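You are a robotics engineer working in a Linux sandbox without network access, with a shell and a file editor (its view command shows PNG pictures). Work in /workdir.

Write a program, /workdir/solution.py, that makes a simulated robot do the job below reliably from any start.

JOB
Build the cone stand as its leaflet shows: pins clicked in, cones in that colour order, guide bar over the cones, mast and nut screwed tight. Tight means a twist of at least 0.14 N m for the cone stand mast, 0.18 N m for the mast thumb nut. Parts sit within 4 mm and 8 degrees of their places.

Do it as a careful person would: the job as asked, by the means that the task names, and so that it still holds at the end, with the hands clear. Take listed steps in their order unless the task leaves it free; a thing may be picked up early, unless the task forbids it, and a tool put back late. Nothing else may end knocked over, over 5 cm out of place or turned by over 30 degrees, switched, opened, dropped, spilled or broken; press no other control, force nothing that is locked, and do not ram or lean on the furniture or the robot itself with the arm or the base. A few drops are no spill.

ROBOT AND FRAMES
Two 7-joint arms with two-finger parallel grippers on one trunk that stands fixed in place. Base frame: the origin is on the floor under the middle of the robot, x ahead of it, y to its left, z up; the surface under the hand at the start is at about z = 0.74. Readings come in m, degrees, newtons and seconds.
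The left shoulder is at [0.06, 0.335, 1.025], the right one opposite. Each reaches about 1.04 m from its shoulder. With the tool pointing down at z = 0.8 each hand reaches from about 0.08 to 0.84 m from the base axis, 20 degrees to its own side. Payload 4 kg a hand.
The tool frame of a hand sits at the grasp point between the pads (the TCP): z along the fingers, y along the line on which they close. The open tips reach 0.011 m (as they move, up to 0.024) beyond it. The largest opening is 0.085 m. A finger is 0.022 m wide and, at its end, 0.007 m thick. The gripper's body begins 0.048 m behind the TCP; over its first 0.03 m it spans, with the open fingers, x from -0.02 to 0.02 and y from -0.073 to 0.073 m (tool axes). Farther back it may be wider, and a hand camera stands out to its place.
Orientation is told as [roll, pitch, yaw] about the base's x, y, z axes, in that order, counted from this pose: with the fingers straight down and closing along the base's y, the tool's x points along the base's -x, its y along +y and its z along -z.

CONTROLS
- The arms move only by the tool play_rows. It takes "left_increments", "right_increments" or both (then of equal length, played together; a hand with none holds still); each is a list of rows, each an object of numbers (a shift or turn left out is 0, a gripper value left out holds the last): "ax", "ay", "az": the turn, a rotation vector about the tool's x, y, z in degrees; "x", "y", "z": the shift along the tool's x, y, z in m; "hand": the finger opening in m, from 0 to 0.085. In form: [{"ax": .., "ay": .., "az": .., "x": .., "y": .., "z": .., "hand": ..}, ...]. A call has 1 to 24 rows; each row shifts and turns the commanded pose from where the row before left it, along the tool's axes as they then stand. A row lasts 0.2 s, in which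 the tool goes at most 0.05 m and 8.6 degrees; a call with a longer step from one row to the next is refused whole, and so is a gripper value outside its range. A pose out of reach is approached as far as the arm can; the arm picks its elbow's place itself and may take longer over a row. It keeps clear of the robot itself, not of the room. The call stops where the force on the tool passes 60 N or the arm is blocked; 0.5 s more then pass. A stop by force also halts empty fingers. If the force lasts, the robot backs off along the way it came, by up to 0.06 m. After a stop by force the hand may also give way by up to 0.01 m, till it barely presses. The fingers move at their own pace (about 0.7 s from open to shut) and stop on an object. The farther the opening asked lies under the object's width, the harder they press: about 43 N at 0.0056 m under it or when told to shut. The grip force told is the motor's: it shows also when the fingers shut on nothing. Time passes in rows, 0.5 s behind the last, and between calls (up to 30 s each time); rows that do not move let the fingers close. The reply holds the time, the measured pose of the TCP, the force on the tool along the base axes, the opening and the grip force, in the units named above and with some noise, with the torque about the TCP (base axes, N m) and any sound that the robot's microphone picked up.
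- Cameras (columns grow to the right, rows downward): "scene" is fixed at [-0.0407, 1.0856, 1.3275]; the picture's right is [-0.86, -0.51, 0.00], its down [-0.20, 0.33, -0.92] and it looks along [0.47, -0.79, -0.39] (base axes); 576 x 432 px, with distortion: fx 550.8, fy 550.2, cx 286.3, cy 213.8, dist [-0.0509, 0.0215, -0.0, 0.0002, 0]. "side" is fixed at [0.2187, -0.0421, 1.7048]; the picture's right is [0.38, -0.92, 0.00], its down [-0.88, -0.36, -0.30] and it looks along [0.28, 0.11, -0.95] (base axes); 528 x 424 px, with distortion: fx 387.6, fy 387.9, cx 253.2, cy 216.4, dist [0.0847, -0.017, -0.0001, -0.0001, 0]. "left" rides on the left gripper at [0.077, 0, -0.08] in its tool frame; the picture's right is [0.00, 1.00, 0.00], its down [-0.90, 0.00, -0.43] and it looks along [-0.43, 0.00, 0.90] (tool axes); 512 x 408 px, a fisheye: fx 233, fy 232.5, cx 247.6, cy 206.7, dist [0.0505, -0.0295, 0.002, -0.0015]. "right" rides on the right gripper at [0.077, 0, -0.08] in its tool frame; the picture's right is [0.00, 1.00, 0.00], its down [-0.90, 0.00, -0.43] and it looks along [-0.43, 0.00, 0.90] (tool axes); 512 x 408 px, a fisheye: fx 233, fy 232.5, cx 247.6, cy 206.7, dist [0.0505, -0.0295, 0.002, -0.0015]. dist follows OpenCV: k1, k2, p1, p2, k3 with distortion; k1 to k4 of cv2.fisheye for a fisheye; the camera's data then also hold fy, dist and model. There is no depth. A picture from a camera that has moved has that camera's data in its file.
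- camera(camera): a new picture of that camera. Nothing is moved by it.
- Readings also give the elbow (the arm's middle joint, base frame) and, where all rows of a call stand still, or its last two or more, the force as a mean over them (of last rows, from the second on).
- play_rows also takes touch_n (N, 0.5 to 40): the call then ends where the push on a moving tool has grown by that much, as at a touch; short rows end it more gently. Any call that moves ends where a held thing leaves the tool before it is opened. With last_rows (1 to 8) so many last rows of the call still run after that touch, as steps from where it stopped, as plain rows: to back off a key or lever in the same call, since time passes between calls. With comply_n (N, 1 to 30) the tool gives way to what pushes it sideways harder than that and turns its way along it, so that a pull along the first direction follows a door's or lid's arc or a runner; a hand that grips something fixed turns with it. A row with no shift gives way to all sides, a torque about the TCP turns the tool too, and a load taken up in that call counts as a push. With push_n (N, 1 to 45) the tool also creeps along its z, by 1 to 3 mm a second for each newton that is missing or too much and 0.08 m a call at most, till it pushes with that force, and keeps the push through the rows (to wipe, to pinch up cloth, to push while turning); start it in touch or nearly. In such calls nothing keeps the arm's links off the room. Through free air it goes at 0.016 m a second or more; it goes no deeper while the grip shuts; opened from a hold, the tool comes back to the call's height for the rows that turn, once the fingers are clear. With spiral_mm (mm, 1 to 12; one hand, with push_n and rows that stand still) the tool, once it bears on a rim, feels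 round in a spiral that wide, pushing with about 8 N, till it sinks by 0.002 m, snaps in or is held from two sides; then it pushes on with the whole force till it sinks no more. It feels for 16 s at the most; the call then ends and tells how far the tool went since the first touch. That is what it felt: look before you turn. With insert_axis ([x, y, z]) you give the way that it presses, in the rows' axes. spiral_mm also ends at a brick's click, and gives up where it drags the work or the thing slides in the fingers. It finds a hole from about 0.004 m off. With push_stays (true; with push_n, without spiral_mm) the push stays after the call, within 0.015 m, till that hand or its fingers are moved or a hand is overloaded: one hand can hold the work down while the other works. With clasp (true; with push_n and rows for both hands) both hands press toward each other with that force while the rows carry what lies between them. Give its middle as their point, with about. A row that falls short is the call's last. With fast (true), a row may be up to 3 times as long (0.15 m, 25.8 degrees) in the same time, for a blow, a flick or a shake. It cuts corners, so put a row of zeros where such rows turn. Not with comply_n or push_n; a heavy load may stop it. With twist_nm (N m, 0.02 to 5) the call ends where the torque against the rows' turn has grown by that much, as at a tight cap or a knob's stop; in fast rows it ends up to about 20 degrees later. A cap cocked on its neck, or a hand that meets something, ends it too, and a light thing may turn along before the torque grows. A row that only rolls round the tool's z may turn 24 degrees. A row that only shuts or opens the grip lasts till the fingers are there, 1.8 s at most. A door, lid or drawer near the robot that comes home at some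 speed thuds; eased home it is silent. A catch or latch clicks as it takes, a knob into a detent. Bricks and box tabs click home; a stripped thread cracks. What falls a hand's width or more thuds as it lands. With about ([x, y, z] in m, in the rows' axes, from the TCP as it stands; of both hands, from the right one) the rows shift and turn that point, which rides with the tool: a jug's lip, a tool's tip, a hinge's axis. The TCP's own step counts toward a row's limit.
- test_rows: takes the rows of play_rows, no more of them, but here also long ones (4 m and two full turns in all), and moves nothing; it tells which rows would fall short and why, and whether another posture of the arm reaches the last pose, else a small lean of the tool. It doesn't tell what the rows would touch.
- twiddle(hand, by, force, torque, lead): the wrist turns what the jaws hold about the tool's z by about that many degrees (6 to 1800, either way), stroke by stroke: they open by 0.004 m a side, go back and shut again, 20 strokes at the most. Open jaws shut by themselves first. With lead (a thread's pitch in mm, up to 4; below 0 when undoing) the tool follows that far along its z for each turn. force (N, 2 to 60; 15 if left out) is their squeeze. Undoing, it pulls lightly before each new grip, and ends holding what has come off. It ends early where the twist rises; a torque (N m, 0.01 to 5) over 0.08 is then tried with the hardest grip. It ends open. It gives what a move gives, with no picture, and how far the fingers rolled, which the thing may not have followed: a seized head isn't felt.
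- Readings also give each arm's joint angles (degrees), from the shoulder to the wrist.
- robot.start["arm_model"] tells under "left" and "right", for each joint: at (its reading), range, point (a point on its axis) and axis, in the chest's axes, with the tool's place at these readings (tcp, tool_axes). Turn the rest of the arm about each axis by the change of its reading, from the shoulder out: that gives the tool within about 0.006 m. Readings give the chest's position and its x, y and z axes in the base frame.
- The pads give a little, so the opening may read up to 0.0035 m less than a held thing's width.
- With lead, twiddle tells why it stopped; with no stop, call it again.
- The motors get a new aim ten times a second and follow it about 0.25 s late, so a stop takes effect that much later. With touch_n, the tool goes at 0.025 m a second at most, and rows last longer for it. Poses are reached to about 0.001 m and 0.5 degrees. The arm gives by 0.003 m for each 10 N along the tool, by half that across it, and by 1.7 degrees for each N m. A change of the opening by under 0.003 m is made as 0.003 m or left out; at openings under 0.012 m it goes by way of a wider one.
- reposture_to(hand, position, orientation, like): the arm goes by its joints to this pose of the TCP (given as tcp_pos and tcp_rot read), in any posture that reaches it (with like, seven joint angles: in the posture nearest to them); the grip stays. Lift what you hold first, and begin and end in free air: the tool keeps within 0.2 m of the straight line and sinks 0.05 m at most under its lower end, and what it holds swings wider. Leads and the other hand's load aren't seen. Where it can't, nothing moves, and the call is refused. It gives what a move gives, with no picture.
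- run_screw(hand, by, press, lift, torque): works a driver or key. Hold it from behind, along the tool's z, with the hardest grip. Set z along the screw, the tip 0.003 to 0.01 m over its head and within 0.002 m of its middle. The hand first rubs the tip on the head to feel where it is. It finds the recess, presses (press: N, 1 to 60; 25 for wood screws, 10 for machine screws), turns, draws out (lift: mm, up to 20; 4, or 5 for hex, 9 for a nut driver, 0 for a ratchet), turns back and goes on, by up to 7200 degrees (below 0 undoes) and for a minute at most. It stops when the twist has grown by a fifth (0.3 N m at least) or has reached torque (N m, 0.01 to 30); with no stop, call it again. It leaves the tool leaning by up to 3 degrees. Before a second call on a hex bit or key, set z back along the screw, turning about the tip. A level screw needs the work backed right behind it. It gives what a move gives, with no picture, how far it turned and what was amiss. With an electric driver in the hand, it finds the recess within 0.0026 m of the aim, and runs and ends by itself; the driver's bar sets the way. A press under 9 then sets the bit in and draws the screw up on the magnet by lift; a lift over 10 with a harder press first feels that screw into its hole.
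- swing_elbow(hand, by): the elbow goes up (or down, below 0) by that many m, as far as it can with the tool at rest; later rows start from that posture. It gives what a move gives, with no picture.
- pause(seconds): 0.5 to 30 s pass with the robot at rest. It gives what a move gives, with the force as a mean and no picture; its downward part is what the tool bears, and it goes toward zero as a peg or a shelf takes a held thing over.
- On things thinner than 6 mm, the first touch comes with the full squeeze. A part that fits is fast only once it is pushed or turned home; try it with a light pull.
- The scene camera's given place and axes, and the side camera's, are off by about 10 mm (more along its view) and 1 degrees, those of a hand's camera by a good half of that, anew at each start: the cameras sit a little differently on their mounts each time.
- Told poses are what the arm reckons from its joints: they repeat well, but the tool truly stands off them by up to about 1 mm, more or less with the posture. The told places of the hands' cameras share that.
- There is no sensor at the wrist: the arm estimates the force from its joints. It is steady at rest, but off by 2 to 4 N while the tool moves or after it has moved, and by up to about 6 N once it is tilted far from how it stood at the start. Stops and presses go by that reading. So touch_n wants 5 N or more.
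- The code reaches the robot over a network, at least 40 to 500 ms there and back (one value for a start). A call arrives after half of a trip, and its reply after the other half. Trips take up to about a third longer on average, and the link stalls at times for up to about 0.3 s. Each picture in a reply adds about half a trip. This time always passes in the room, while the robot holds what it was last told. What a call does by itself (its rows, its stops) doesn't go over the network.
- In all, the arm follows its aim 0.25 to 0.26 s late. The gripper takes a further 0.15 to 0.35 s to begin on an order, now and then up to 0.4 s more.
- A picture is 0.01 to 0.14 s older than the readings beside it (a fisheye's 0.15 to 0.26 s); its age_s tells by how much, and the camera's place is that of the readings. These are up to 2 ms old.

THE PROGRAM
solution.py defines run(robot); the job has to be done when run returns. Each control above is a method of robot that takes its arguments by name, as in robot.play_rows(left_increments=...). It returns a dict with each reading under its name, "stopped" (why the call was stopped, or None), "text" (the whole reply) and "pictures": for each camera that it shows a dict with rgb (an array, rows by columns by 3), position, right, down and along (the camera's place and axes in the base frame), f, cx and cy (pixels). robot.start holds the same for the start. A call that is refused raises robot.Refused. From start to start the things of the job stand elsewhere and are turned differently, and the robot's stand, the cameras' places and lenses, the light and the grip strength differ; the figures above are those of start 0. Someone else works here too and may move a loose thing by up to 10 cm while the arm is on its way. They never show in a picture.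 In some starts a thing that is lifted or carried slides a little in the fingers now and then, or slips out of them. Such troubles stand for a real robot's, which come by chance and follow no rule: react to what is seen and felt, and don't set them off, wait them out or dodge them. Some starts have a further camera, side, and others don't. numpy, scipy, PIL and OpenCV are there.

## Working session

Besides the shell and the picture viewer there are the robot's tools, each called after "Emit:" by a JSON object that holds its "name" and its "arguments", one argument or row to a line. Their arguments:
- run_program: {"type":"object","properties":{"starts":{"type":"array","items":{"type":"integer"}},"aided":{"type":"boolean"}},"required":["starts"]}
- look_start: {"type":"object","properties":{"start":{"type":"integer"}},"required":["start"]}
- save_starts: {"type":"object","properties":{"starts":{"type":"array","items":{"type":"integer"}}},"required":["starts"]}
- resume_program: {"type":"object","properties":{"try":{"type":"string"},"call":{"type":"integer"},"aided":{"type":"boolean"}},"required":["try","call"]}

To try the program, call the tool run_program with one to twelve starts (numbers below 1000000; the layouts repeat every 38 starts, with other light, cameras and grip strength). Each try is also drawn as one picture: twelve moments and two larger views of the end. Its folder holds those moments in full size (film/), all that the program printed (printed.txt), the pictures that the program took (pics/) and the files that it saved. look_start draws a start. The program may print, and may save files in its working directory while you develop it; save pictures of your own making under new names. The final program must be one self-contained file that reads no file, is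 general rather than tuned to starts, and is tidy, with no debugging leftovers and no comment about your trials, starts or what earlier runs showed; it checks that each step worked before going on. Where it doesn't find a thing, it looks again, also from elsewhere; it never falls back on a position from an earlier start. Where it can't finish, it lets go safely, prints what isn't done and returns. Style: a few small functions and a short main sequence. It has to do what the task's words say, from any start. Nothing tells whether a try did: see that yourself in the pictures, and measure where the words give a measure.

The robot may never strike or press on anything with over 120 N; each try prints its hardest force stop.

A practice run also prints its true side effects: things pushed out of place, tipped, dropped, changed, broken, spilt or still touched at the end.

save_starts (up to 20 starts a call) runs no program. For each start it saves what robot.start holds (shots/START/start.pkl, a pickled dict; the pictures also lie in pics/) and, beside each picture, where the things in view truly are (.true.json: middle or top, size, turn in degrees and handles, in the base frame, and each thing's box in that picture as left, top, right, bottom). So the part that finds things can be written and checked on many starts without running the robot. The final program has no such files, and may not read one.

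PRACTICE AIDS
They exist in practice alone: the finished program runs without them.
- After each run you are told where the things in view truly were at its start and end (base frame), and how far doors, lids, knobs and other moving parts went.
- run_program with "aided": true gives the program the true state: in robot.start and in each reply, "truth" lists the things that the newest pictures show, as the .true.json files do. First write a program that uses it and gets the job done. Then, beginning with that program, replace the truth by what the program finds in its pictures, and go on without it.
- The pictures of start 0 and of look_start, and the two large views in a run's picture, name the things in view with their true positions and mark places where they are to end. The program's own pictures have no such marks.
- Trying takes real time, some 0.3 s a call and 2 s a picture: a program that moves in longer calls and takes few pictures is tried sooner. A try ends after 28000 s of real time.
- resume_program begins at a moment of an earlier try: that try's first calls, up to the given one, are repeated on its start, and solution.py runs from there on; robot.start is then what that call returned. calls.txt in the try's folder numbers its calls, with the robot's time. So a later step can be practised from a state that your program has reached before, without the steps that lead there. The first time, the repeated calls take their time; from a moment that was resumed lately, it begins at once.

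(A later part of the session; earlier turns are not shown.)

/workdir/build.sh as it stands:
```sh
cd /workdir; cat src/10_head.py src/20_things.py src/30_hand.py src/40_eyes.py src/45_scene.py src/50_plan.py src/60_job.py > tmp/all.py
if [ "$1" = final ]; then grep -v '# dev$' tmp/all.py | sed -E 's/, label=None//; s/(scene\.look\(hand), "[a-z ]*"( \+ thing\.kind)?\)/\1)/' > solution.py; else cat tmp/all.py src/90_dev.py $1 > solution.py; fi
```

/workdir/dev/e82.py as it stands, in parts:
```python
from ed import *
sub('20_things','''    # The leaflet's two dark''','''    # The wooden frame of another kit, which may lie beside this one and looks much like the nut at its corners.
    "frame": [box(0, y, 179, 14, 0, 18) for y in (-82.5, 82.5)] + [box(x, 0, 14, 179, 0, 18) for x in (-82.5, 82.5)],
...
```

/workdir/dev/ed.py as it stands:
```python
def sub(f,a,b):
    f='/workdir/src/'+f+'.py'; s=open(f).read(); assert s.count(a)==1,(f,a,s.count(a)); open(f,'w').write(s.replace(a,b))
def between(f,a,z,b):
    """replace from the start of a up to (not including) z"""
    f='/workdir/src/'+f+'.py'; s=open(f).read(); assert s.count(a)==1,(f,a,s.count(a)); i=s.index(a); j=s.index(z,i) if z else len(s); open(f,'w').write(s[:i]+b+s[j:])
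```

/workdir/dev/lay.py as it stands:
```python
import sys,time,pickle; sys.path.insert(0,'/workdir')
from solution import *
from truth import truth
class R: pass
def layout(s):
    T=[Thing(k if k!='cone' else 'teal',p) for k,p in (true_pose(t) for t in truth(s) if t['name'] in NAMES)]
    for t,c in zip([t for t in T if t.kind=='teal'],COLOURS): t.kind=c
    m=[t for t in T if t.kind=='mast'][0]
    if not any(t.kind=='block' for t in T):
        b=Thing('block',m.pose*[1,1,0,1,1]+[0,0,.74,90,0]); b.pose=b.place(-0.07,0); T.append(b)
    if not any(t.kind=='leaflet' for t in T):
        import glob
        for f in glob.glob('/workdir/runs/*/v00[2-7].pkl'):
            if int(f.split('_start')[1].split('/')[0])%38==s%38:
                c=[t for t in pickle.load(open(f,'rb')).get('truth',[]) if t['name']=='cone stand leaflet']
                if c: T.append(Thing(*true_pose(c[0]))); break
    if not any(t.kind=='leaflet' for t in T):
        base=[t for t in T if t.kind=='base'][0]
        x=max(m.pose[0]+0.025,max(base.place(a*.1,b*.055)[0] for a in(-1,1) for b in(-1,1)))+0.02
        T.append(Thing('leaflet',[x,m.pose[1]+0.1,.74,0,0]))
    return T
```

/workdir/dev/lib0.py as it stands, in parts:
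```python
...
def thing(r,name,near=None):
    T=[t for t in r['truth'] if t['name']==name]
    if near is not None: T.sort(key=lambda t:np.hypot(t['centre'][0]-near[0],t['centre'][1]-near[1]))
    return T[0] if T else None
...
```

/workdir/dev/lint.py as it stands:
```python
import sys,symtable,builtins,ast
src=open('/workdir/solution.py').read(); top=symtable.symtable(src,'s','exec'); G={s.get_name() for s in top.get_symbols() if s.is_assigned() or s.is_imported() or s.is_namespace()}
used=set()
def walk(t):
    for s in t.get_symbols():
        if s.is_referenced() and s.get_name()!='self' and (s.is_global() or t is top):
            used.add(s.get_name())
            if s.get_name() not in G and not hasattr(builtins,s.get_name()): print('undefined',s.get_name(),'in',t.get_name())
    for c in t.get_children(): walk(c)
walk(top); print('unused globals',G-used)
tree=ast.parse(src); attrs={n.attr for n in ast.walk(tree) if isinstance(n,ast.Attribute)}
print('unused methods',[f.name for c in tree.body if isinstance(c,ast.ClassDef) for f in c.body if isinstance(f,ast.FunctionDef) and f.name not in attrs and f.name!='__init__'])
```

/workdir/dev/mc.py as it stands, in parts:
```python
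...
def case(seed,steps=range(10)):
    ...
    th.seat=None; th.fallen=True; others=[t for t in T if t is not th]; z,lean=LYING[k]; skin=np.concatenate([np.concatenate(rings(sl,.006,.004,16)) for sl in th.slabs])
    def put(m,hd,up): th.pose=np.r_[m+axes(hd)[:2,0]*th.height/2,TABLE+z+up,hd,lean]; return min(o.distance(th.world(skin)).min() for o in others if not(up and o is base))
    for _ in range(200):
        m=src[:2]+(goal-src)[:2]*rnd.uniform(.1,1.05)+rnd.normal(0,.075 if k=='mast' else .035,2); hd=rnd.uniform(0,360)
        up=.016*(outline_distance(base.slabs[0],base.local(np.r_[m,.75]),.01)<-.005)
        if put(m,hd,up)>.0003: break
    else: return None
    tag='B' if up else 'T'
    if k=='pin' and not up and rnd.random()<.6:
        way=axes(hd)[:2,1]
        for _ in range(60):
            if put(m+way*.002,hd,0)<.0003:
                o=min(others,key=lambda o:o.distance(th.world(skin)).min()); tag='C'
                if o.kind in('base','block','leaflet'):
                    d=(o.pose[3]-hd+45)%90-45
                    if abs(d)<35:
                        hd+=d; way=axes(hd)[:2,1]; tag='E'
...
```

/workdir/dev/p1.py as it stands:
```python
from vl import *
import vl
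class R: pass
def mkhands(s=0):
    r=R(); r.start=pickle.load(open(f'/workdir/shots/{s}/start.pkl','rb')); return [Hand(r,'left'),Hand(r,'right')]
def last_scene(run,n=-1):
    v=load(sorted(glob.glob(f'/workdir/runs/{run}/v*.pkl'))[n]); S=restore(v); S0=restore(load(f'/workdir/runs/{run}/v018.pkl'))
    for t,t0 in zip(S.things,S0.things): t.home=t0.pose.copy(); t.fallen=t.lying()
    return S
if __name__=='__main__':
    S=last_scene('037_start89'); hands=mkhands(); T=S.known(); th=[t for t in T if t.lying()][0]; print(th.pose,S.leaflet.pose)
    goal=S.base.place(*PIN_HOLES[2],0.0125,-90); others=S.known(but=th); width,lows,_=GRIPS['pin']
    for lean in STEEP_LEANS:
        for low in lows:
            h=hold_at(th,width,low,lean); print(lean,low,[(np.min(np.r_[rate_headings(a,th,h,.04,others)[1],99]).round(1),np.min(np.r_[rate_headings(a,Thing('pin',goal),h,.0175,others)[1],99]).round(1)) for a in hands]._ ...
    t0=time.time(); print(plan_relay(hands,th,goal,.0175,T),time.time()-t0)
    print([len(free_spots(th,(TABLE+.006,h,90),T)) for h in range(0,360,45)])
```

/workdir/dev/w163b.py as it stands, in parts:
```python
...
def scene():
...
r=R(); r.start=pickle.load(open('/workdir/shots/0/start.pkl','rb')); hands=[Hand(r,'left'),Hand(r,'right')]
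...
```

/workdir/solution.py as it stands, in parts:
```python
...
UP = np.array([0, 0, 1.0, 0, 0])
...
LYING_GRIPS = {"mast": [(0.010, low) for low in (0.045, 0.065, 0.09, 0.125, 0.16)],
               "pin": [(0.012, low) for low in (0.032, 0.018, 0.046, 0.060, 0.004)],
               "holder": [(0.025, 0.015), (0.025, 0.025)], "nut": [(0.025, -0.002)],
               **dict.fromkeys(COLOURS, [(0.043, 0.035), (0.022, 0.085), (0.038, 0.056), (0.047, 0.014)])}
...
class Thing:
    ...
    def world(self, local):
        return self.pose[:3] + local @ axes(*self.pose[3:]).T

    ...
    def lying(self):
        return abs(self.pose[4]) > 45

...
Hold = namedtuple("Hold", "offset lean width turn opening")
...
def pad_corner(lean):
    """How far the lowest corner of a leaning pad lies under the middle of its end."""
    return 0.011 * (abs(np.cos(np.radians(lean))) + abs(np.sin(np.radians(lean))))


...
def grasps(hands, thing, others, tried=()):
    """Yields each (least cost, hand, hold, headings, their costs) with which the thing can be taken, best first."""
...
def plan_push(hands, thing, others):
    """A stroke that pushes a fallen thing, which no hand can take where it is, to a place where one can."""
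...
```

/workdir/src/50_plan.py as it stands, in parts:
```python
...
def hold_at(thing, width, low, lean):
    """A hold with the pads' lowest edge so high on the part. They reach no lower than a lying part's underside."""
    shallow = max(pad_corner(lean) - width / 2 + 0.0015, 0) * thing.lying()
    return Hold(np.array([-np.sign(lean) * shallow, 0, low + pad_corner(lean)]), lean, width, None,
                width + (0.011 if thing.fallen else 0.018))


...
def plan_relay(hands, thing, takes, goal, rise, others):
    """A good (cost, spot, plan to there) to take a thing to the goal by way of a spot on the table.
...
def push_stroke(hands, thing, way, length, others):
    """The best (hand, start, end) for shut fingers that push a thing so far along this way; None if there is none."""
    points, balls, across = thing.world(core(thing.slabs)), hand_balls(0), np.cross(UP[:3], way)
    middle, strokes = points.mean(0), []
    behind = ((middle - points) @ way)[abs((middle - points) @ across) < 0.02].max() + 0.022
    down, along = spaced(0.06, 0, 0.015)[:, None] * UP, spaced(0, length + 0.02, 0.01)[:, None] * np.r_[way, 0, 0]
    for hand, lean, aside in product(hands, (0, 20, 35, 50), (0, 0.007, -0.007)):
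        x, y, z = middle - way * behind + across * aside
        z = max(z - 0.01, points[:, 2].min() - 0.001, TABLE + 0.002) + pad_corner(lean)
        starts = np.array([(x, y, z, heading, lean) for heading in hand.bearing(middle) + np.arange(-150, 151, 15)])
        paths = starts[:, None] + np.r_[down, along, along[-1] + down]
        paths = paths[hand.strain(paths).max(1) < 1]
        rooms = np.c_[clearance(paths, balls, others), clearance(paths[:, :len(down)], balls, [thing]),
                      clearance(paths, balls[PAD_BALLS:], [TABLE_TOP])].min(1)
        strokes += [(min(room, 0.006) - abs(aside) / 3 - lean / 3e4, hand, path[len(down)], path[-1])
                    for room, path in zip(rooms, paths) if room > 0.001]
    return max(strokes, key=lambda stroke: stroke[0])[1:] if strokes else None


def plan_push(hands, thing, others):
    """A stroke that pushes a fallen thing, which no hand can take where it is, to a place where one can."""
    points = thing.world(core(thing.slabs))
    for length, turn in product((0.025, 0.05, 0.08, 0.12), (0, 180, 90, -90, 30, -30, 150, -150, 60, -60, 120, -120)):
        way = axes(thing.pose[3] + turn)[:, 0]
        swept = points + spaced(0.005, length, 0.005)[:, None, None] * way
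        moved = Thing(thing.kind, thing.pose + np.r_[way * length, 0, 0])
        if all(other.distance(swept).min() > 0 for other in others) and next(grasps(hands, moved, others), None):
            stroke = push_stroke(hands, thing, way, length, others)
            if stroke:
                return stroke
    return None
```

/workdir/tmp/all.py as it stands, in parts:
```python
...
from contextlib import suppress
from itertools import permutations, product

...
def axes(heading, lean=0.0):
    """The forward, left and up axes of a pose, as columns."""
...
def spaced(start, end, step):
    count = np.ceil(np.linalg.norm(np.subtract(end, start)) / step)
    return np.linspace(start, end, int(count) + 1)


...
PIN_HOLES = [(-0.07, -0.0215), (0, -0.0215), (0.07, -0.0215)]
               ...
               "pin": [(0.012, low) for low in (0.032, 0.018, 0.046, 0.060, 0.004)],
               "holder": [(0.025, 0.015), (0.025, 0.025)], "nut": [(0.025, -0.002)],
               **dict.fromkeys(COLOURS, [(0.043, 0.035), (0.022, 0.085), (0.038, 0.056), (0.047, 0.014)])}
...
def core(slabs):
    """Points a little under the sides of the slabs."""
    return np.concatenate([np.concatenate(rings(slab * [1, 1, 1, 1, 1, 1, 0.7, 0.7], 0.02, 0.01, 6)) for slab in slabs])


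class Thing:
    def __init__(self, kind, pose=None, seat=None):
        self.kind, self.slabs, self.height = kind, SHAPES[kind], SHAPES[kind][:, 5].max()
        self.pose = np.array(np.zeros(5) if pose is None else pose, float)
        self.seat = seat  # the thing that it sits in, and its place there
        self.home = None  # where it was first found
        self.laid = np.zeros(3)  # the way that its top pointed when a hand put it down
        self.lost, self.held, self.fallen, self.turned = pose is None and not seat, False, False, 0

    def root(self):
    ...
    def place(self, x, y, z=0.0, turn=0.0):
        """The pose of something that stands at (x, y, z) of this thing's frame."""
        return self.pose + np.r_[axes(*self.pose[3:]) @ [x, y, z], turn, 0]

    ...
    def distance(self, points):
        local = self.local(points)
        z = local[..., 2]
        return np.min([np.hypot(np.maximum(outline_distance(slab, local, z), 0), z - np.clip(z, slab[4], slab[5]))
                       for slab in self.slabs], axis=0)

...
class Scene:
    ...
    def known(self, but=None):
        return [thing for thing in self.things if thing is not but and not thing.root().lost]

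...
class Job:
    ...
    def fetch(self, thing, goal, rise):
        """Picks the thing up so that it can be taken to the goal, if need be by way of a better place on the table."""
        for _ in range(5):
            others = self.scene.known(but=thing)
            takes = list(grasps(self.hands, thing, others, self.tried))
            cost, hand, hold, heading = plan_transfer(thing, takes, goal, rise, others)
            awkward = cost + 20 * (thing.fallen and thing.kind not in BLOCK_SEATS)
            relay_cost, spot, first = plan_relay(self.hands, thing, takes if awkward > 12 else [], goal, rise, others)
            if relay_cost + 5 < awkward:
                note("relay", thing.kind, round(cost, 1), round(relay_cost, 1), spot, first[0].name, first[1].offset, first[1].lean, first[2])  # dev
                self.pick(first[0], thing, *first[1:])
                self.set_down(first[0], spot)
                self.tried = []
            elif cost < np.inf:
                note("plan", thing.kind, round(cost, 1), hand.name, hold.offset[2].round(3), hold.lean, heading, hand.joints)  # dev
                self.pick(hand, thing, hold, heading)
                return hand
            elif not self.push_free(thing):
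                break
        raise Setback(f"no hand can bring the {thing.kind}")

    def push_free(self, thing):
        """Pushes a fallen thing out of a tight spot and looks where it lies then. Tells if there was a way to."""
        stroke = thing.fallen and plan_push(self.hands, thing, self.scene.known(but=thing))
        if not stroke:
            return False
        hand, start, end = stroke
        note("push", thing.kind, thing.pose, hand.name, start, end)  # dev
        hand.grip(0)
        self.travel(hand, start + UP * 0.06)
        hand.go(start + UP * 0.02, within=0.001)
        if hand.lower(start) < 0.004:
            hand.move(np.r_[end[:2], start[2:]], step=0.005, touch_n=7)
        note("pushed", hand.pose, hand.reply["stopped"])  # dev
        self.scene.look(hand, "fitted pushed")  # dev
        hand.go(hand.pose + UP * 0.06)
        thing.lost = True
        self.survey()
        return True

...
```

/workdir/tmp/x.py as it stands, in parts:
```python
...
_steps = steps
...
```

```bash
cd /workdir && sh build.sh && sed -e "s/if k=='pin' and not up and rnd.random()<.6:/if not up and rnd.random()<.6:/" dev/mc.py > dev/mcr.py && cat > dev/mc4.py <<'E'
from mcr import *
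import solution as so
old=so.hold_at
def new(thing,width,low,lean):
    shallow=(pad_corner(lean)-min(width/2-0.0015,0.007))*thing.lying()
    return Hold(np.array([-np.sign(lean)*shallow,0,low+pad_corner(lean)]),lean,width,None,width+(0.011 if thing.fallen else 0.018))
G=list(LYING_GRIPS['holder'])
def any_take(hands,th,others): return next(grasps(hands,th,others),None) is not None
for seed in range(int(sys.argv[1]),int(sys.argv[2])):
    c=case(seed,range(4,10))
    if not c: continue
    hands,th,others,goal,rise,tag=c
    so.hold_at=old; LYING_GRIPS['holder'][:]=G
    a=any_take(hands,th,others)
    if a: print(seed,th.kind,tag,'ok',flush=True); continue
    p=plan_push(hands,th,others) is not None
    so.hold_at=new; b=any_take(hands,th,others)
    LYING_GRIPS['holder'][:]=G+[(0.053,-0.009)]; d=any_take(hands,th,others)
    print(seed,th.kind,tag,'FAIL push',p,'shallow',b,'disc',d,'reach',any_take(hands,th,[]),th.world(UP[:3]*th.height/2)[:2].round(2),round(th.pose[3]%180),flush=True)
E
(timeout 540 ./py mc4.py 0 150 > tmp/mcE.txt & timeout 540 ./py mc4.py 150 300 > tmp/mcF.txt; wait); cat tmp/mcE.txt tmp/mcF.txt | grep -c ok; cat tmp/mcE.txt tmp/mcF.txt | grep -v ' ok'
```

```text
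224
3 teal E FAIL push True shallow False disc False reach True [0.58 0.04] 131
6 holder E FAIL push True shallow False disc False reach True [0.73 0.04] 56
14 holder C FAIL push True shallow False disc True reach True [ 0.58 -0.07] 51
19 orange E FAIL push True shallow True disc True reach True [ 0.65 -0.  ] 179
22 teal B FAIL push True shallow False disc False reach True [0.67 0.14] 156
24 holder E FAIL push True shallow False disc False reach True [ 0.74 -0.18] 89
27 holder T FAIL push True shallow False disc True reach True [0.64 0.16] 106
31 orange E FAIL push False shallow False disc False reach True [ 0.72 -0.13] 92
37 holder C FAIL push True shallow False disc True reach True [0.59 0.15] 115
48 holder T FAIL push True shallow True disc True reach True [0.56 0.19] 55
56 holder C FAIL push True shallow False disc True reach True [ 0.62 -0.13] 118
63 holder B FAIL push True shallow False disc False reach True [0.66 0.36] 72
65 holder C FAIL push True shallow False disc False reach True [ 0.45 -0.19] 113
66 pink T FAIL push False shallow False disc False reach False [ 0.8  -0.19] 87
74 holder B FAIL push False shallow False disc False reach True [0.76 0.25] 104
75 orange E FAIL push True shallow False disc False reach True [ 0.65 -0.04] 170
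76 orange E FAIL push False shallow False disc False reach True [0.7  0.03] 4
79 holder C FAIL push True shallow True disc True reach True [0.37 0.06] 31
95 holder C FAIL push False shallow False disc False reach True [ 0.67 -0.15] 138
96 teal T FAIL push True shallow False disc False reach True [0.63 0.06] 17
98 holder B FAIL push False shallow False disc True reach True [0.64 0.12] 31
102 holder E FAIL push False shallow False disc False reach True [ 0.74 -0.01] 88
103 orange E FAIL push False shallow False disc False reach False [ 0.8 -0.2] 89
107 holder E FAIL push True shallow False disc False reach True [0.53 0.05] 0
111 holder E FAIL push True shallow False disc False reach False [ 0.81 -0.11] 93
121 holder E FAIL push True shallow False disc False reach True [0.6  0.09] 5
123 holder B FAIL push True shallow False disc True reach True [0.56 0.21] 117
131 holder E FAIL push False shallow False disc False reach False [ 0.77 -0.02] 90
141 holder B FAIL push True shallow False disc True reach True [ 0.65 -0.03] 12
149 holder E FAIL push False shallow False disc False reach True [ 0.73 -0.01] 5
150 orange E FAIL push True shallow False disc False reach True [0.65 0.22] 76
152 teal T FAIL push True shallow True disc True reach True [0.59 0.02] 15
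154 holder E FAIL push True shallow False disc False reach True [0.61 0.1 ] 169
155 holder C FAIL push True shallow True disc True reach True [0.4  0.09] 29
157 holder T FAIL push True shallow False disc True reach True [0.55 0.14] 147
160 holder C FAIL push True shallow False disc True reach True [0.56 0.25] 48
163 holder B FAIL push False shallow False disc False reach True [0.72 0.17] 31
165 orange E FAIL push True shallow False disc False reach True [0.58 0.23] 109
167 teal E FAIL push False shallow False disc False reach True [0.83 0.02] 126
174 holder E FAIL push True shallow False disc False reach True [ 0.75 -0.17] 91
175 teal T FAIL push True shallow False disc False reach True [ 0.56 -0.09] 155
180 holder B FAIL push False shallow False disc False reach True [0.72 0.05] 64
182 teal T FAIL push True shallow True disc True reach True [0.56 0.14] 98
184 holder E FAIL push False shallow False disc False reach True [ 0.74 -0.1 ] 91
185 holder E FAIL push False shallow False disc True reach True [0.62 0.04] 92
186 holder B FAIL push False shallow False disc True reach True [0.62 0.11] 40
188 holder B FAIL push False shallow False disc True reach True [0.72 0.13] 110
191 holder C FAIL push True shallow False disc True reach True [0.49 0.14] 137
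195 holder C FAIL push True shallow False disc True reach True [ 0.55 -0.08] 62
198 holder E FAIL push True shallow False disc False reach True [0.68 0.06] 179
199 holder C FAIL push True shallow False disc False reach True [ 0.68 -0.16] 32
202 holder E FAIL push True shallow False disc True reach True [0.71 0.2 ] 31
207 holder E FAIL push True shallow False disc True reach True [0.63 0.15] 83
210 holder B FAIL push False shallow False disc False reach True [0.77 0.23] 143
213 holder B FAIL push False shallow False disc False reach True [0.65 0.09] 143
218 orange E FAIL push False shallow False disc False reach False [ 0.8  -0.19] 89
219 holder B FAIL push False shallow False disc True reach True [0.66 0.17] 79
231 holder E FAIL push True shallow False disc True reach True [0.55 0.07] 131
233 holder E FAIL push True shallow False disc False reach True [0.56 0.14] 119
234 holder E FAIL push False shallow False disc False reach True [0.74 0.04] 56
237 teal E FAIL push True shallow False disc False reach True [ 0.75 -0.12] 91
241 holder B FAIL push False shallow False disc False reach True [0.67 0.19] 163
249 teal E FAIL push True shallow True disc True reach True [0.55 0.11] 97
254 holder E FAIL push False shallow False disc False reach True [ 0.74 -0.02] 88
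258 orange T FAIL push False shallow False disc False reach True [0.66 0.01] 24
260 pink E FAIL push True shallow False disc False reach True [ 0.65 -0.11] 12
261 holder C FAIL push True shallow False disc False reach True [0.72 0.07] 135
265 teal E FAIL push False shallow False disc False reach False [0.79 0.01] 90
272 holder B FAIL push True shallow False disc True reach True [0.71 0.05] 107
273 holder T FAIL push True shallow False disc True reach True [0.47 0.1 ] 91
275 holder T FAIL push True shallow False disc True reach True [0.57 0.1 ] 148
277 holder C FAIL push True shallow False disc True reach True [0.52 0.27] 35
286 holder B FAIL push False shallow False disc True reach True [0.77 0.25] 48
291 holder C FAIL push True shallow True disc True reach True [0.62 0.22] 137
295 holder E FAIL push True shallow False disc True reach True [ 0.53 -0.02] 93
297 holder B FAIL push False shallow True disc True reach True [0.63 0.21] 38
```

```bash
cd /workdir && cp -r src old/src_ctx10a && cat > dev/e100.py <<'E'
from ed import *
sub('20_things','''"holder": [(0.025, 0.015), (0.025, 0.025)], "nut"''','''"holder": [(0.025, 0.015), (0.025, 0.025), (0.053, -0.009)], "nut"''')
sub('50_plan','''    """A hold with the pads' lowest edge so high on the part. They reach no lower than a lying part's underside."""
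    shallow = max(pad_corner(lean) - width / 2 + 0.0015, 0) * thing.lying()
''','''    """A hold with the pads' lowest edge so high on the part. They reach only a little under a lying part's axis."""
    shallow = (pad_corner(lean) - min(width / 2 - 0.0015, 0.007)) * thing.lying()
''')
between('50_plan','def plan_push(','\n\n\n' if False else None,'''def pushes(hands, thing, others):
    """Yields strokes that push a fallen thing, which no hand can take where it is, to a place where one can."""
    points = thing.world(core(thing.slabs))
    for length, turn in product((0.025, 0.05, 0.08, 0.12), (0, 180, 90, -90, 30, -30, 150, -150, 60, -60, 120, -120)):
        way = axes(thing.pose[3] + turn)[:, 0]
        swept = points + spaced(0.005, length, 0.005)[:, None, None] * way
        moved = Thing(thing.kind, thing.pose + np.r_[way * length, 0, 0])
        if all(other.distance(swept).min() > 0 for other in others) and next(grasps(hands, moved, others), None):
            yield from push_stroke(hands, thing, way, length, others)


''')
sub('50_plan','''"""The best (hand, start, end) for shut fingers that push a thing so far along this way; None if there is none."""''','''"""The best (hand, start, end), if any, for shut fingers that push a thing so far along this way."""''')
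sub('50_plan','''    return max(strokes, key=lambda stroke: stroke[0])[1:] if strokes else None''','''    return [stroke[1:] for stroke in sorted(strokes, key=lambda stroke: stroke[0])[-1:]]''')
sub('60_job','''        """Pushes a fallen thing out of a tight spot and looks where it lies then. Tells if there was a way to."""
        stroke = thing.fallen and plan_push(self.hands, thing, self.scene.known(but=thing))
        if not stroke:
            return False
        hand, start, end = stroke
''','''        """Pushes a fallen thing out of a tight spot, by another stroke each time. Tells if there was one."""
        strokes = list(islice(pushes(self.hands, thing, self.scene.known(but=thing)), thing.pushed + 1))
        if not strokes:
            return False
        hand, start, end = strokes[thing.pushed % len(strokes)]
        thing.pushed += 1
''')
sub('60_job','elif not self.push_free(thing):','elif not (thing.fallen and self.push_free(thing)):')
sub('20_things','''        self.lost, self.held, self.fallen, self.turned = pose is None and not seat, False, False, 0
''','''        self.lost, self.held, self.fallen = pose is None and not seat, False, False
        self.turned, self.pushed = 0, 0  # by how many degrees it was screwed on, and how often pushed free
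''')
sub('10_head','import permutations, product','import islice, permutations, product')
E
./py e100.py; tail -c 300 src/50_plan.py | cat -A | tail -4; cat > dev/w163c.py <<'E'
from w163b import *
for pose in ([0.653,0.146,0.766,120.6,109.7],[0.647,0.154,0.766,117.8,109.7]):
    S=scene(); th=S.things[8]; th.pose=np.array(pose); th.fallen=True; others=S.known(but=th)
    takes=list(grasps(hands,th,others))
    for t in takes[:8]: print(t[1].name,t[2],t[3],t[4])
    t0=time.time(); r=plan_relay(hands,th,takes,S.base.place(*PIN_HOLES[1],.016,-90),.084,others); print(r[0],r[1],r[2] and (r[2][0].name,r[2][1:]),time.time()-t0)
    for p in pushes(hands,th,others): print(p[0].name,p[1],p[2])
    print(time.time()-t0)
E
./py w163c.py
```

```text
        if all(other.distance(swept).min() > 0 for other in others) and next(grasps(hands, moved, others), None):$
            yield from push_stroke(hands, thing, way, length, others)$
$
$
left Hold(offset=array([-0.008,  0.   ,  0.006]), lean=120, width=0.053, turn=None, opening=0.064) [-59.4] [11.693]
left Hold(offset=array([-0.009,  0.   ,  0.007]), lean=135, width=0.053, turn=None, opening=0.064) [-59.4] [12.224]
left Hold(offset=array([-0.008,  0.   ,  0.006]), lean=150, width=0.053, turn=None, opening=0.064) [-59.4] [12.908]
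left Hold(offset=array([0.008, 0.   , 0.006]), lean=-120, width=0.053, turn=None, opening=0.064) [120.6] [11.897]
left Hold(offset=array([0.009, 0.   , 0.007]), lean=-135, width=0.053, turn=None, opening=0.064) [120.6] [12.224]
28.580728683251195 [  0.52   -0.02    0.766  45.    110.5  ] ('left', (Hold(offset=array([-0.008,  0.   ,  0.006]), lean=120, width=0.053, turn=None, opening=0.064), (-59.400000000000006))) 1.864405632019043
left [ 0.699  0.1    0.764 41.008 50.   ] [ 0.66   0.122  0.764 41.008 50.   ]
left [ 0.687  0.089  0.759 26.008  0.   ] [ 0.651  0.149  0.759 26.008  0.   ]
left [ 0.699  0.1    0.764 41.008 50.   ] [ 0.638  0.134  0.764 41.008 50.   ]
left [ 0.687  0.089  0.759 26.008  0.   ] [ 0.636  0.175  0.759 26.008  0.   ]
11.646220922470093
left Hold(offset=array([-0.006,  0.   ,  0.004]), lean=105, width=0.053, turn=None, opening=0.064) [-62.2] [12.857]
left Hold(offset=array([-0.008,  0.   ,  0.006]), lean=120, width=0.053, turn=None, opening=0.064) [-62.2] [11.692]
left Hold(offset=array([-0.009,  0.   ,  0.007]), lean=135, width=0.053, turn=None, opening=0.064) [-62.2] [12.205]
left Hold(offset=array([-0.008,  0.   ,  0.006]), lean=150, width=0.053, turn=None, opening=0.064) [-62.2] [12.911]
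left Hold(offset=array([0.006, 0.   , 0.004]), lean=-105, width=0.053, turn=None, opening=0.064) [117.8] [13.128]
left Hold(offset=array([0.008, 0.   , 0.006]), lean=-120, width=0.053, turn=None, opening=0.064) [117.8] [11.851]
left Hold(offset=array([0.009, 0.   , 0.007]), lean=-135, width=0.053, turn=None, opening=0.064) [117.8] [12.205]
28.565453202299267 [  0.52   -0.02    0.766  45.    110.5  ] ('left', (Hold(offset=array([-0.008,  0.   ,  0.006]), lean=120, width=0.053, turn=None, opening=0.064), (-62.2))) 2.029636859893799
left [ 0.678  0.095  0.759 41.445  0.   ] [ 0.657  0.135  0.759 41.445  0.   ]
left [ 0.69   0.105  0.764 56.445 50.   ] [ 0.652  0.129  0.764 56.445 50.   ]
left [ 0.678  0.095  0.759 41.445  0.   ] [ 0.645  0.157  0.759 41.445  0.   ]
left [ 0.69   0.105  0.764 56.445 50.   ] [ 0.631  0.143  0.764 56.445 50.   ]
left [ 0.678  0.095  0.759 41.445  0.   ] [ 0.631  0.183  0.759 41.445  0.   ]
14.727535724639893
```

```bash
cd /workdir && cp dev/x_163.py tmp/x.py; cat >> tmp/x.py <<'E'
def TEST(job, th):
    yield "look", job.survey
    yield from list(_steps(job))[6:8]
E
sh build.sh tmp/x.py
```

```text
(no output)
```

Emit:
{"name": "resume_program", "arguments": {
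  "try": "055_start163",
  "call": 535,
  "aided": true
}}

```text
start 163: the program ran to its end; ended at 1374 s after 280 calls; force stops 0; side effects: none; picture: runs/057_start163/film.png
truly, at the start (base frame, m): cone stand base middle [0.729, 0.221, 0.748], turned -82.0 degrees; cone holder middle [0.442, 0.26, 0.762], turned 58.0 degrees; hemming thread cone middle [0.645, -0.045, 0.789], turned 69.0 degrees; cone holder middle [0.674, -0.186, 0.762], turned -5.0 degrees; hemming thread cone middle [0.898, -0.156, 0.789], turned 175.0 degrees; cone holder middle [0.439, 0.024, 0.762], turned -22.0 degrees; hemming thread cone middle [0.405, 0.104, 0.789], turned 93.0 degrees; thread guide bar middle [0.565, 0.26, 0.746], turned 87.0 degrees; cone stand mast middle [0.749, 0.05, 0.869], turned -87.0 degrees; spool pin middle [0.604, 0.041, 0.796], turned -87.0 degrees; spool pin middle [0.649, 0.044, 0.796], turned -87.0 degrees; spool pin middle [0.694, 0.047, 0.796], turned -87.0 degrees; mast thumb nut middle [0.739, -0.097, 0.747], turned 81.0 degrees; pin block middle [0.679, 0.046, 0.753], turned -87.0 degrees
truly, at the end (base frame, m): cone stand base middle [0.729, 0.221, 0.748], turned -82.0 degrees; cone holder middle [0.698, 0.287, 0.778], turned 58.0 degrees; hemming thread cone middle [0.645, -0.045, 0.789], turned 69.0 degrees; cone holder middle [0.717, 0.148, 0.778], turned 45.0 degrees; hemming thread cone middle [0.898, -0.156, 0.789], turned 175.0 degrees; cone holder middle [0.708, 0.217, 0.778], turned -61.0 degrees; hemming thread cone middle [0.405, 0.104, 0.789], turned 93.0 degrees; thread guide bar middle [0.565, 0.26, 0.746], turned 87.0 degrees; cone stand mast middle [0.767, 0.226, 0.859], turned -64.0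 degrees; spool pin middle [0.698, 0.287, 0.786], turned -68.0 degrees; spool pin middle [0.708, 0.217, 0.786], turned -26.0 degrees; spool pin middle [0.717, 0.148, 0.786], turned -68.0 degrees; mast thumb nut middle [0.739, -0.097, 0.747], turned 81.0 degrees; square patch middle [0.545, 0.635, 0.753], turned -90.0 degrees; quilt block frame middle [0.645, 0.485, 0.749], turned -90.0 degrees; strip patch middle [0.575, 0.7, 0.753], turned -90.0 degrees
```

```bash
cd /workdir && cut -c1-220 runs/057_start163/log.txt | grep -v 'candidate' | head -70
```

```text
[916] UNTWIST right [-73.6, 36.9, -72.8, 70.3, 20.2, 98.0, 97.3]
[916]    -> [-28.3, 14.6, 0.3, 79.0, 0.0, 86.3, 28.8] [ 0.43 -0.53  1.09  0.1  -0.  ]
[957]    stock []
[957]    stock []
[993]    fallen holder [0.493 0.158] [  0.653   0.146   0.766 120.811 109.586] ('L', [0.8, -0.1, 0.5], 'tilt', 110)
[993] stock [('base', [0.7, -0.3, -0.7]), ('block', [0.8, -0.3, 0.3]), ('leaflet', [2.5, 1.1, -0.0]), ('frame', None), ('orange', [0.2, 0.9]), ('teal', [1.7, -0.0]), ('pink', [-0.3, 0.8]), ('holder', [-0.5, 0.9]), ('hold
[993] relay holder inf 28.6 [  0.52   -0.02    0.766  45.    110.5  ] left [-0.008  0.     0.006] 120 -59.18948063544704
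[1009] v18 confirm holder
[1009]    see holder True 102 0.3 [ 1.396  0.656  0.    -0.911  0.   ] ('L', [1.9, 0.4, 0.5], 'tilt', 110)
[1013] v19 confirm holder
[1013]    see holder True 103 0.35 [ 0.504  0.864  0.    -0.437  0.   ] ('L', [1.2, 0.7, 0.5], 'tilt', 110)
[1020] v20 gripped holder: off [-0.5 -0.4 -0.5] tilt 110 w 0.0541
[1023] v21 lifted holder: off [-0.3 -0.5  0.3] tilt 109 w 0.0541
[1027] v22 lowering holder: off [0.4 0.1 0.1] tilt 114 w 0.0536
[1027] set down -1.2
[1033] v23 fitted down base(0.729,0.221,0.74 y-82 t0) holder(0.503,-0.035,0.719 y2 t110)
[1033] UNTWIST left [-63.6, 34.3, -64.8, 68.4, 24.6, 101.6, 140.2]
[1033]    -> [-29.6, 14.9, -1.2, 78.9, 0.1, 86.3, 28.7] [ 0.431  0.53   1.089 -0.3   -0.   ]
[1082] UNTWIST right [-71.9, 33.8, -65.7, 70.4, 15.8, 96.8, 101.5]
[1082]    -> [-28.1, 14.7, 0.7, 79.1, -0.1, 86.2, 28.7] [ 0.43 -0.53  1.09  0.   -0.  ]
[1100]    stock []
[1100]    stock []
[1135] UNTWIST left [-72.4, 36.3, -84.7, 77.1, 36.5, 97.4, 73.8]
[1135]    -> [-28.8, 14.6, -0.1, 79.2, -0.1, 86.1, 28.9] [ 0.43  0.53  1.09 -0.2   0.1 ]
[1180]    fallen holder [1.026 0.04 ] [  0.518  -0.02    0.766  45.831 109.554] ('L', [0.6, 0.2, 0.7], 'tilt', 110)
[1180] stock [('base', [0.9, -0.6, -0.4]), ('block', [0.8, -0.5, 0.3]), ('leaflet', None), ('frame', None), ('orange', [0.2, 0.5]), ('teal', [1.4, -0.4]), ('pink', [-0.4, 0.7]), ('holder', [-0.4, 0.5]), ('holder', ('L', 
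[1180] relay holder 5.8 4.4 [  0.46   -0.02    0.74  187.347   0.   ] left [-0.008  0.     0.03 ] 65 -134.169376425605
[1198] v42 confirm holder
[1198]    see holder True 97 0.7 [-0.311  0.026 -0.    -0.099  0.   ] ('L', [0.3, 0.3, 0.7], 'tilt', 110)
[1200] v43 confirm holder
[1200]    see holder True 95 0.7 [-0.045  0.063 -0.    -0.345  0.   ] ('L', [0.5, 0.4, 0.7], 'tilt', 110)
[1206] v44 gripped holder: off [-0.1  0.2 -0.7] tilt 110 w 0.026
[1208] v45 lifted holder: off [ 0.7  0.1 -0.3] tilt 109 w 0.026
[1214] v46 lowering holder: off [ 0.8 -0.7  0.1] tilt 1 w 0.026
[1214] set down -0.3
[1219] v47 fitted down base(0.729,0.221,0.74 y-82 t0) holder(0.46,-0.021,0.74 y-102 t0)
[1243] UNTWIST left [-72.8, 35.7, -70.1, 70.2, 18.6, 97.4, 98.4]
[1243]    -> [-28.0, 14.6, 0.7, 79.0, -0.2, 86.2, 28.7] [0.43 0.53 1.09 0.1  0.1 ]
[1290]    stock []
[1290]    stock []
[1290] stock [('base', [0.8, -0.5, -0.5]), ('block', [0.8, -0.5, 0.3]), ('leaflet', None), ('frame', None), ('orange', [0.2, 0.5]), ('teal', [1.8, -0.6]), ('pink', [-0.4, 0.5]), ('holder', [-0.5, 0.4]), ('holder', [0.2, 
[1290] plan holder 3.1 left 0.039 25 -100.0 [-58.5, 19.5, -43.8, 78.2, 13.4, 87.4, 15.8]
[1302] v58 confirm holder
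[1302]    see holder True 46 1.0 [ 0.679  0.534 -0.    -0.308  0.   ] [0.9, 1.0]
[1305] v59 confirm holder
[1305]    see holder True 45 1.0 [-0.01   0.169  0.     0.26  -0.   ] [0.4, 0.8]
[1311] v60 gripped holder: off [0.8 0.3 0.5] tilt 0 w 0.0247
[1313] v61 lifted holder: off [ 0.3 -0.4  0.3] tilt 0 w 0.0247
[1317] v62 confirm base holder: off [ 0.7 -0.3 -0.3] tilt 0 w 0.0247
[1317]    see base True 84 0.95 [-0.223  1.022 -0.     0.188  0.   ] [0.6, 0.5, -0.3]
[1317]    joints [  0.71    0.218   0.878 -60.1    25.2  ] [-24.6, 57.7, -54.3, 70.3, 29.4, 52.9, 39.3]
[1317] peck 0 [ -0.891  -0.393 -69.8  ]
[1323] v63 seated holder: off [0.6 0.1 0.2] tilt 0 w 0.0247
[1326] v64 fitted holder base(0.729,0.221,0.74 y-82 t0) holder(0.708,0.217,0.756 y-61 t0) pin(0.708,0.217,0.746 y-26 t1)
[1326] plan holder 3.4 left 0.039 25 -30.0 [-23.9, 60.8, -51.1, 73.6, 30.6, 46.4, 39.4]
[1326] UNTWIST left [-88.6, 38.2, -81.2, 78.9, 13.9, 85.7, 72.7]
[1326]    -> [-28.4, 14.8, 0.2, 78.9, 0.0, 86.4, 28.9] [ 0.43  0.53  1.09 -0.2  -0.1 ]
[1343] v65 confirm holder
[1343]    see holder True 46 1.0 [ 0.703  0.333  0.    -0.42  -0.   ] [0.2, 0.7]
[1345] v66 confirm holder
[1345]    see holder True 43 0.99 [ 0.395  0.364  0.     0.192 -0.   ] [0.1, 0.8]
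[1350] v67 gripped holder: off [ 0.5 -0.2  0.5] tilt 0 w 0.0255
[1353] v68 lifted holder: off [ 0.1 -0.6 -0.3] tilt 0 w 0.0255
[1357] v69 confirm base holder: off [-0.6  0.  -0.1] tilt 0 w 0.0255
[1357]    see base True 87 0.9 [-0.059 -0.999 -0.     0.019  0.   ] [0.6, -1.2, -0.4]
[1357]    joints [ 0.717  0.148  0.879 20.285 25.3  ] [27.6, 45.5, 8.1, 73.2, 16.4, 44.1, -53.2]
[1357] peck 0 [ -0.725  -0.287 -70.109]
[1363] v70 seated holder: off [-0.  -0.1  0.6] tilt 0 w 0.0255
[1366] v71 fitted holder base(0.729,0.221,0.74 y-82 t0) holder(0.717,0.148,0.756 y45 t0) pin(0.717,0.148,0.746 y-68 t1)
```

```bash
cd /workdir && cat dev/x_drops.py; cat dev/x_slip.py; cat dev/sum.sh
```

```text
def drop_in_carry(job, hand, goal, rise, rnd):
    headings, costs = rate_headings(hand, Thing(hand.held.kind, goal), hand.hold, rise, job.scene.known(but=hand.held))
    pose = hand_pose(goal, hand.hold, headings[np.argmin(costs + abs(headings - hand.pose[3]) / 200)]) + UP * rise
    poses = job.way(hand, pose); plain = hand.play
    def play(rows, **o):
        k = rnd.integers(0, len(rows)); rows[k]["hand"] = float(hand.hold.width + 0.02)
        t = hand.let_go(); t.lost = True; note("DROP", t.kind, k, len(rows))
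        return plain(rows, **o)
    hand.play = play
    try: hand.move(*poses)
    finally: del hand.play

def run(robot):
    job = Job(robot); job.prepare(); base = job.scene.base
    rnd = np.random.default_rng(int(robot.start["left_tcp_pos"][0] * 1e4))
    todo = [("mast", MAST_HOLE, 0.011, 0.005), ("pin", PIN_HOLES[rnd.integers(3)], 0.0125, 0.0035), ("holder", PIN_HOLES[rnd.integers(3)], 0.016, 0.07),
            (COLOURS[rnd.integers(3)], PIN_HOLES[rnd.integers(3)], 0.021, 0.065), ("bar", MAST_HOLE, 0.206, 0.026), ("nut", MAST_HOLE, 0.224, 0.008)]
    before = {}
    for kind, hole, z, rim in todo:
        try:
            goal = base.place(*hole, z, -90)
            hand = job.fetch(job.scene.next_part(kind), goal, rim + 0.014)
            drop_in_carry(job, hand, goal, rim + 0.014, rnd)
            hand.move(hand.pose + UP * 0.03)
        except Setback as s:
            note("SETBACK", kind, s)
            for hand in job.hands:
                if hand.held: hand.let_go().lost = True
                hand.grip(0.05); hand.move(hand.pose + UP * 0.1)
    truth = []
    for hand in sorted(job.hands, key=lambda hand: -np.linalg.norm(hand.pose[:3] - hand.rest[:3])):
        for pose in SURVEY:
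            job.travel(hand, pose * [1, hand.side, 1, hand.side, 1]); job.scene.look(hand, "resurvey")
            truth += [t for t in _D.truth if not any(t["name"] == u["name"] and np.linalg.norm(np.subtract(t["centre"], u["centre"])) < 0.01 for u in truth)]
    for t in truth:
        k = NAMES[t["name"]]
        if k in ("base", "block", "leaflet") or any(_k(th) == k and np.linalg.norm(th.world(np.array([.0288 * (k == "bar"), 0, th.height / 2])) - t["centre"]) < 0.008 for th in job.scene.known()): continue
        note("FELL", k, t["centre"], t["tilt"], t["yaw"], "v", _D.n, "base", base.local(np.array(t["centre"])))
        if t["centre"][2] > 0.7:
            try: job.look_round(Thing("nut", (*t["centre"], 0, 0)))
            except Setback as s: note("SETBACK", s)


# ---- dev harness: let go of some parts on their way, once each
CHANCE = {"mast": 0.6, "pin": 0.4, "holder": 0.3, "bar": 0.4, "nut": 0.3, "orange": 0.25, "teal": 0.25, "pink": 0.25}
_carry, _run = Job.carry, run
def carry(self, hand, goal, rise):
    t = hand.held
    if getattr(t, "drawn", False) or rise == 0.06: return _carry(self, hand, goal, rise)
    t.drawn = True
    if _D.rnd.random() > CHANCE[t.kind]: return _carry(self, hand, goal, rise)
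    plain = hand.play
    def play(rows, **o):
        del hand.play
        k = int(_D.rnd.integers(0, len(rows))); note("DROP", t.kind, k, len(rows))
        for r in rows[k:]: r["hand"] = float(hand.hold.width + 0.02)
        hand.let_go().lost = True
        plain(rows[:k + 3]); hand.grip(0)
        raise Setback(f"the {t.kind} was let go")
    hand.play = play
    return _carry(self, hand, goal, rise)
Job.carry = carry
def run(robot):
    _D.rnd = np.random.default_rng(int(robot.start["left_tcp_pos"][0] * 1e4) + int(robot.start["right_tcp_pos"][1] * -1e4))
    _run(robot)
# sum.sh RUNPREFIX : short summary of logs
for d in /workdir/runs/$1*; do echo "== $(basename $d) $(tail -1 $d/calls.txt | cut -d' ' -f1-3) pecks=$(grep -c '] peck' $d/log.txt) spirals=$(grep -c '] spiral' $d/log.txt) untw=$(grep -c UNTWIST $d/log.txt) $(tail -n2 $d/printed.txt | cut -c1-200)"; grep -E 'SETBACK|HELD UP|STOPPED|relay| fallen|opening|set down' $d/log.txt | sed -E 's/ \[\[.*//; s/np.float64//g; s/([0-9]\.[0-9]{2})[0-9]{4,}/\1/g' | cut -c1-170 | head -${2:-12}; done
```

```bash
cd /workdir && sh build.sh && cat > dev/mc5.py <<'E'
from mcr import *
for seed in [int(l.split()[0]) for f in ('E','F') for l in open(f'/workdir/tmp/mc{f}.txt') if 'push False' in l and 'disc False' in l][int(sys.argv[1])::2]:
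    hands,th,others,goal,rise,tag=case(seed,range(4,10))
    points=th.world(core(th.slabs)); out=[]
    for length,turn in product((0.025,0.05),range(0,360,30)):
        way=axes(th.pose[3]+turn)[:,0]; swept=points+spaced(0.005,length,0.005)[:,None,None]*way
        if all(o.distance(swept).min()>0 for o in others) and push_stroke(hands,th,way,length,others): out.append((length,round((th.pose[3]+turn+180)%360-180)))
    near=[(o.kind,round(float(o.distance(points).min())*1000)) for o in others if o.distance(points).min()<0.04]
    print(seed,th.kind,tag,th.world(UP[:3]*th.height/2)[:2].round(2),round(th.pose[3]%360),near,out,flush=True)
E
(./py mc5.py 0 > tmp/a.txt & ./py mc5.py 1 > tmp/b.txt; wait); cat tmp/a.txt tmp/b.txt
```

```text
31 orange E [ 0.72 -0.13] 272 [('leaflet', 11)] [(0.025, -88), (0.025, 92), (0.05, -88), (0.05, 92)]
74 holder B [0.76 0.25] 284 [('base', 3), ('holder', 4), ('mast', 15), ('pin', 23), ('leaflet', 40)] [(0.025, -136)]
95 holder C [ 0.67 -0.15] 138 [('teal', 5), ('block', 30)] [(0.025, 138), (0.025, -12), (0.05, -12)]
103 orange E [ 0.8 -0.2] 269 [('leaflet', 10)] [(0.025, -91), (0.025, 89), (0.05, -91), (0.05, 89)]
149 holder E [ 0.73 -0.01] 5 [('nut', 31), ('block', 4)] [(0.025, 5), (0.025, -175), (0.05, 5), (0.05, -175)]
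167 teal E [0.83 0.02] 306 [('base', 1), ('orange', 8), ('holder', 8), ('pin', 28), ('leaflet', 9)] []
184 holder E [ 0.74 -0.1 ] 271 [('leaflet', 11)] [(0.025, -89), (0.025, 91), (0.05, -89), (0.05, 91)]
213 holder B [0.65 0.09] 143 [('base', 3), ('mast', 33), ('pin', 7), ('pin', 17)] [(0.025, -37), (0.025, -7)]
234 holder E [0.74 0.04] 56 [('base', 7), ('holder', 24), ('holder', 25), ('block', 30)] [(0.025, 56), (0.05, 56)]
254 holder E [ 0.74 -0.02] 268 [('leaflet', 11)] [(0.025, -92), (0.025, 88), (0.05, -92), (0.05, 88)]
265 teal E [0.79 0.01] 270 [('leaflet', 11)] [(0.025, -90), (0.025, 90), (0.05, -90), (0.05, 90)]
66 pink T [ 0.8  -0.19] 267 [('leaflet', 12)] [(0.025, -93), (0.025, -63), (0.025, 87), (0.05, -93), (0.05, 87)]
76 orange E [0.7  0.03] 4 [('nut', 13), ('block', 11), ('leaflet', 32)] [(0.025, 4), (0.025, 34)]
102 holder E [ 0.74 -0.01] 268 [('leaflet', 3)] [(0.025, -92), (0.025, 88), (0.05, -92), (0.05, 88)]
131 holder E [ 0.77 -0.02] 270 [('block', 21), ('leaflet', 11)] [(0.025, -90), (0.025, 90), (0.05, -90), (0.05, 90)]
163 holder B [0.72 0.17] 31 [('base', 3), ('holder', 11), ('mast', 32), ('pin', 22), ('pin', 7)] [(0.025, 31), (0.025, 1)]
180 holder B [0.72 0.05] 64 [('base', 3), ('holder', 5), ('mast', 24), ('pin', 17), ('pin', 29)] [(0.025, 64), (0.025, 94), (0.05, 94)]
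210 holder B [0.77 0.23] 323 [('base', 3), ('mast', 32), ('pin', 36), ('pin', 25)] [(0.025, 113)]
218 orange E [ 0.8  -0.19] 269 [('leaflet', 6)] [(0.025, -91), (0.025, 89), (0.05, -91), (0.05, 89)]
241 holder B [0.67 0.19] 343 [('base', 3), ('holder', 9), ('pin', 27), ('pin', 10)] [(0.025, 13)]
258 orange T [0.66 0.01] 24 [('base', 9), ('holder', 23), ('block', 5)] [(0.025, 174)]
```

```bash
cd /workdir && cat > dev/e101.py <<'E'
from ed import *
between('50_plan','def pushes(',None,'''def pushes(hands, thing, others):
    """Strokes that push a fallen thing to where a hand can take it or, if there are none, to anywhere else."""
    points, freeing, other_strokes = thing.world(core(thing.slabs)), [], []
    for length, turn in product((0.025, 0.05, 0.08, 0.12), (0, 180, 90, -90, 30, -30, 150, -150, 60, -60, 120, -120)):
        way = axes(thing.pose[3] + turn)[:, 0]
        swept = points + spaced(0.005, length, 0.005)[:, None, None] * way
        moved = Thing(thing.kind, thing.pose + np.r_[way * length, 0, 0])
        if all(other.distance(swept).min() > 0 for other in others):
            if any(grasps(hands, moved, others)):
                freeing += push_stroke(hands, thing, way, length, others)
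            elif length < 0.03:
                other_strokes += push_stroke(hands, thing, way, length, others)
    return freeing or other_strokes


''')
sub('60_job','list(islice(pushes(self.hands, thing, self.scene.known(but=thing)), thing.pushed + 1))','pushes(self.hands, thing, self.scene.known(but=thing))')
sub('10_head','import islice, permutations, product','import permutations, product')
E
./py e101.py; sed -e 's/^CHANCE = .*/CHANCE = {"mast": 0, "pin": 0, "holder": 0.45, "bar": 0, "nut": 0.5, "orange": 0.35, "teal": 0.35, "pink": 0.35}/' dev/x_slip.py > dev/x_slip2.py; sh build.sh dev/x_slip2.py; ./py lint.py; python -c "import solution"
```

```text
unused globals set()
unused methods []
```

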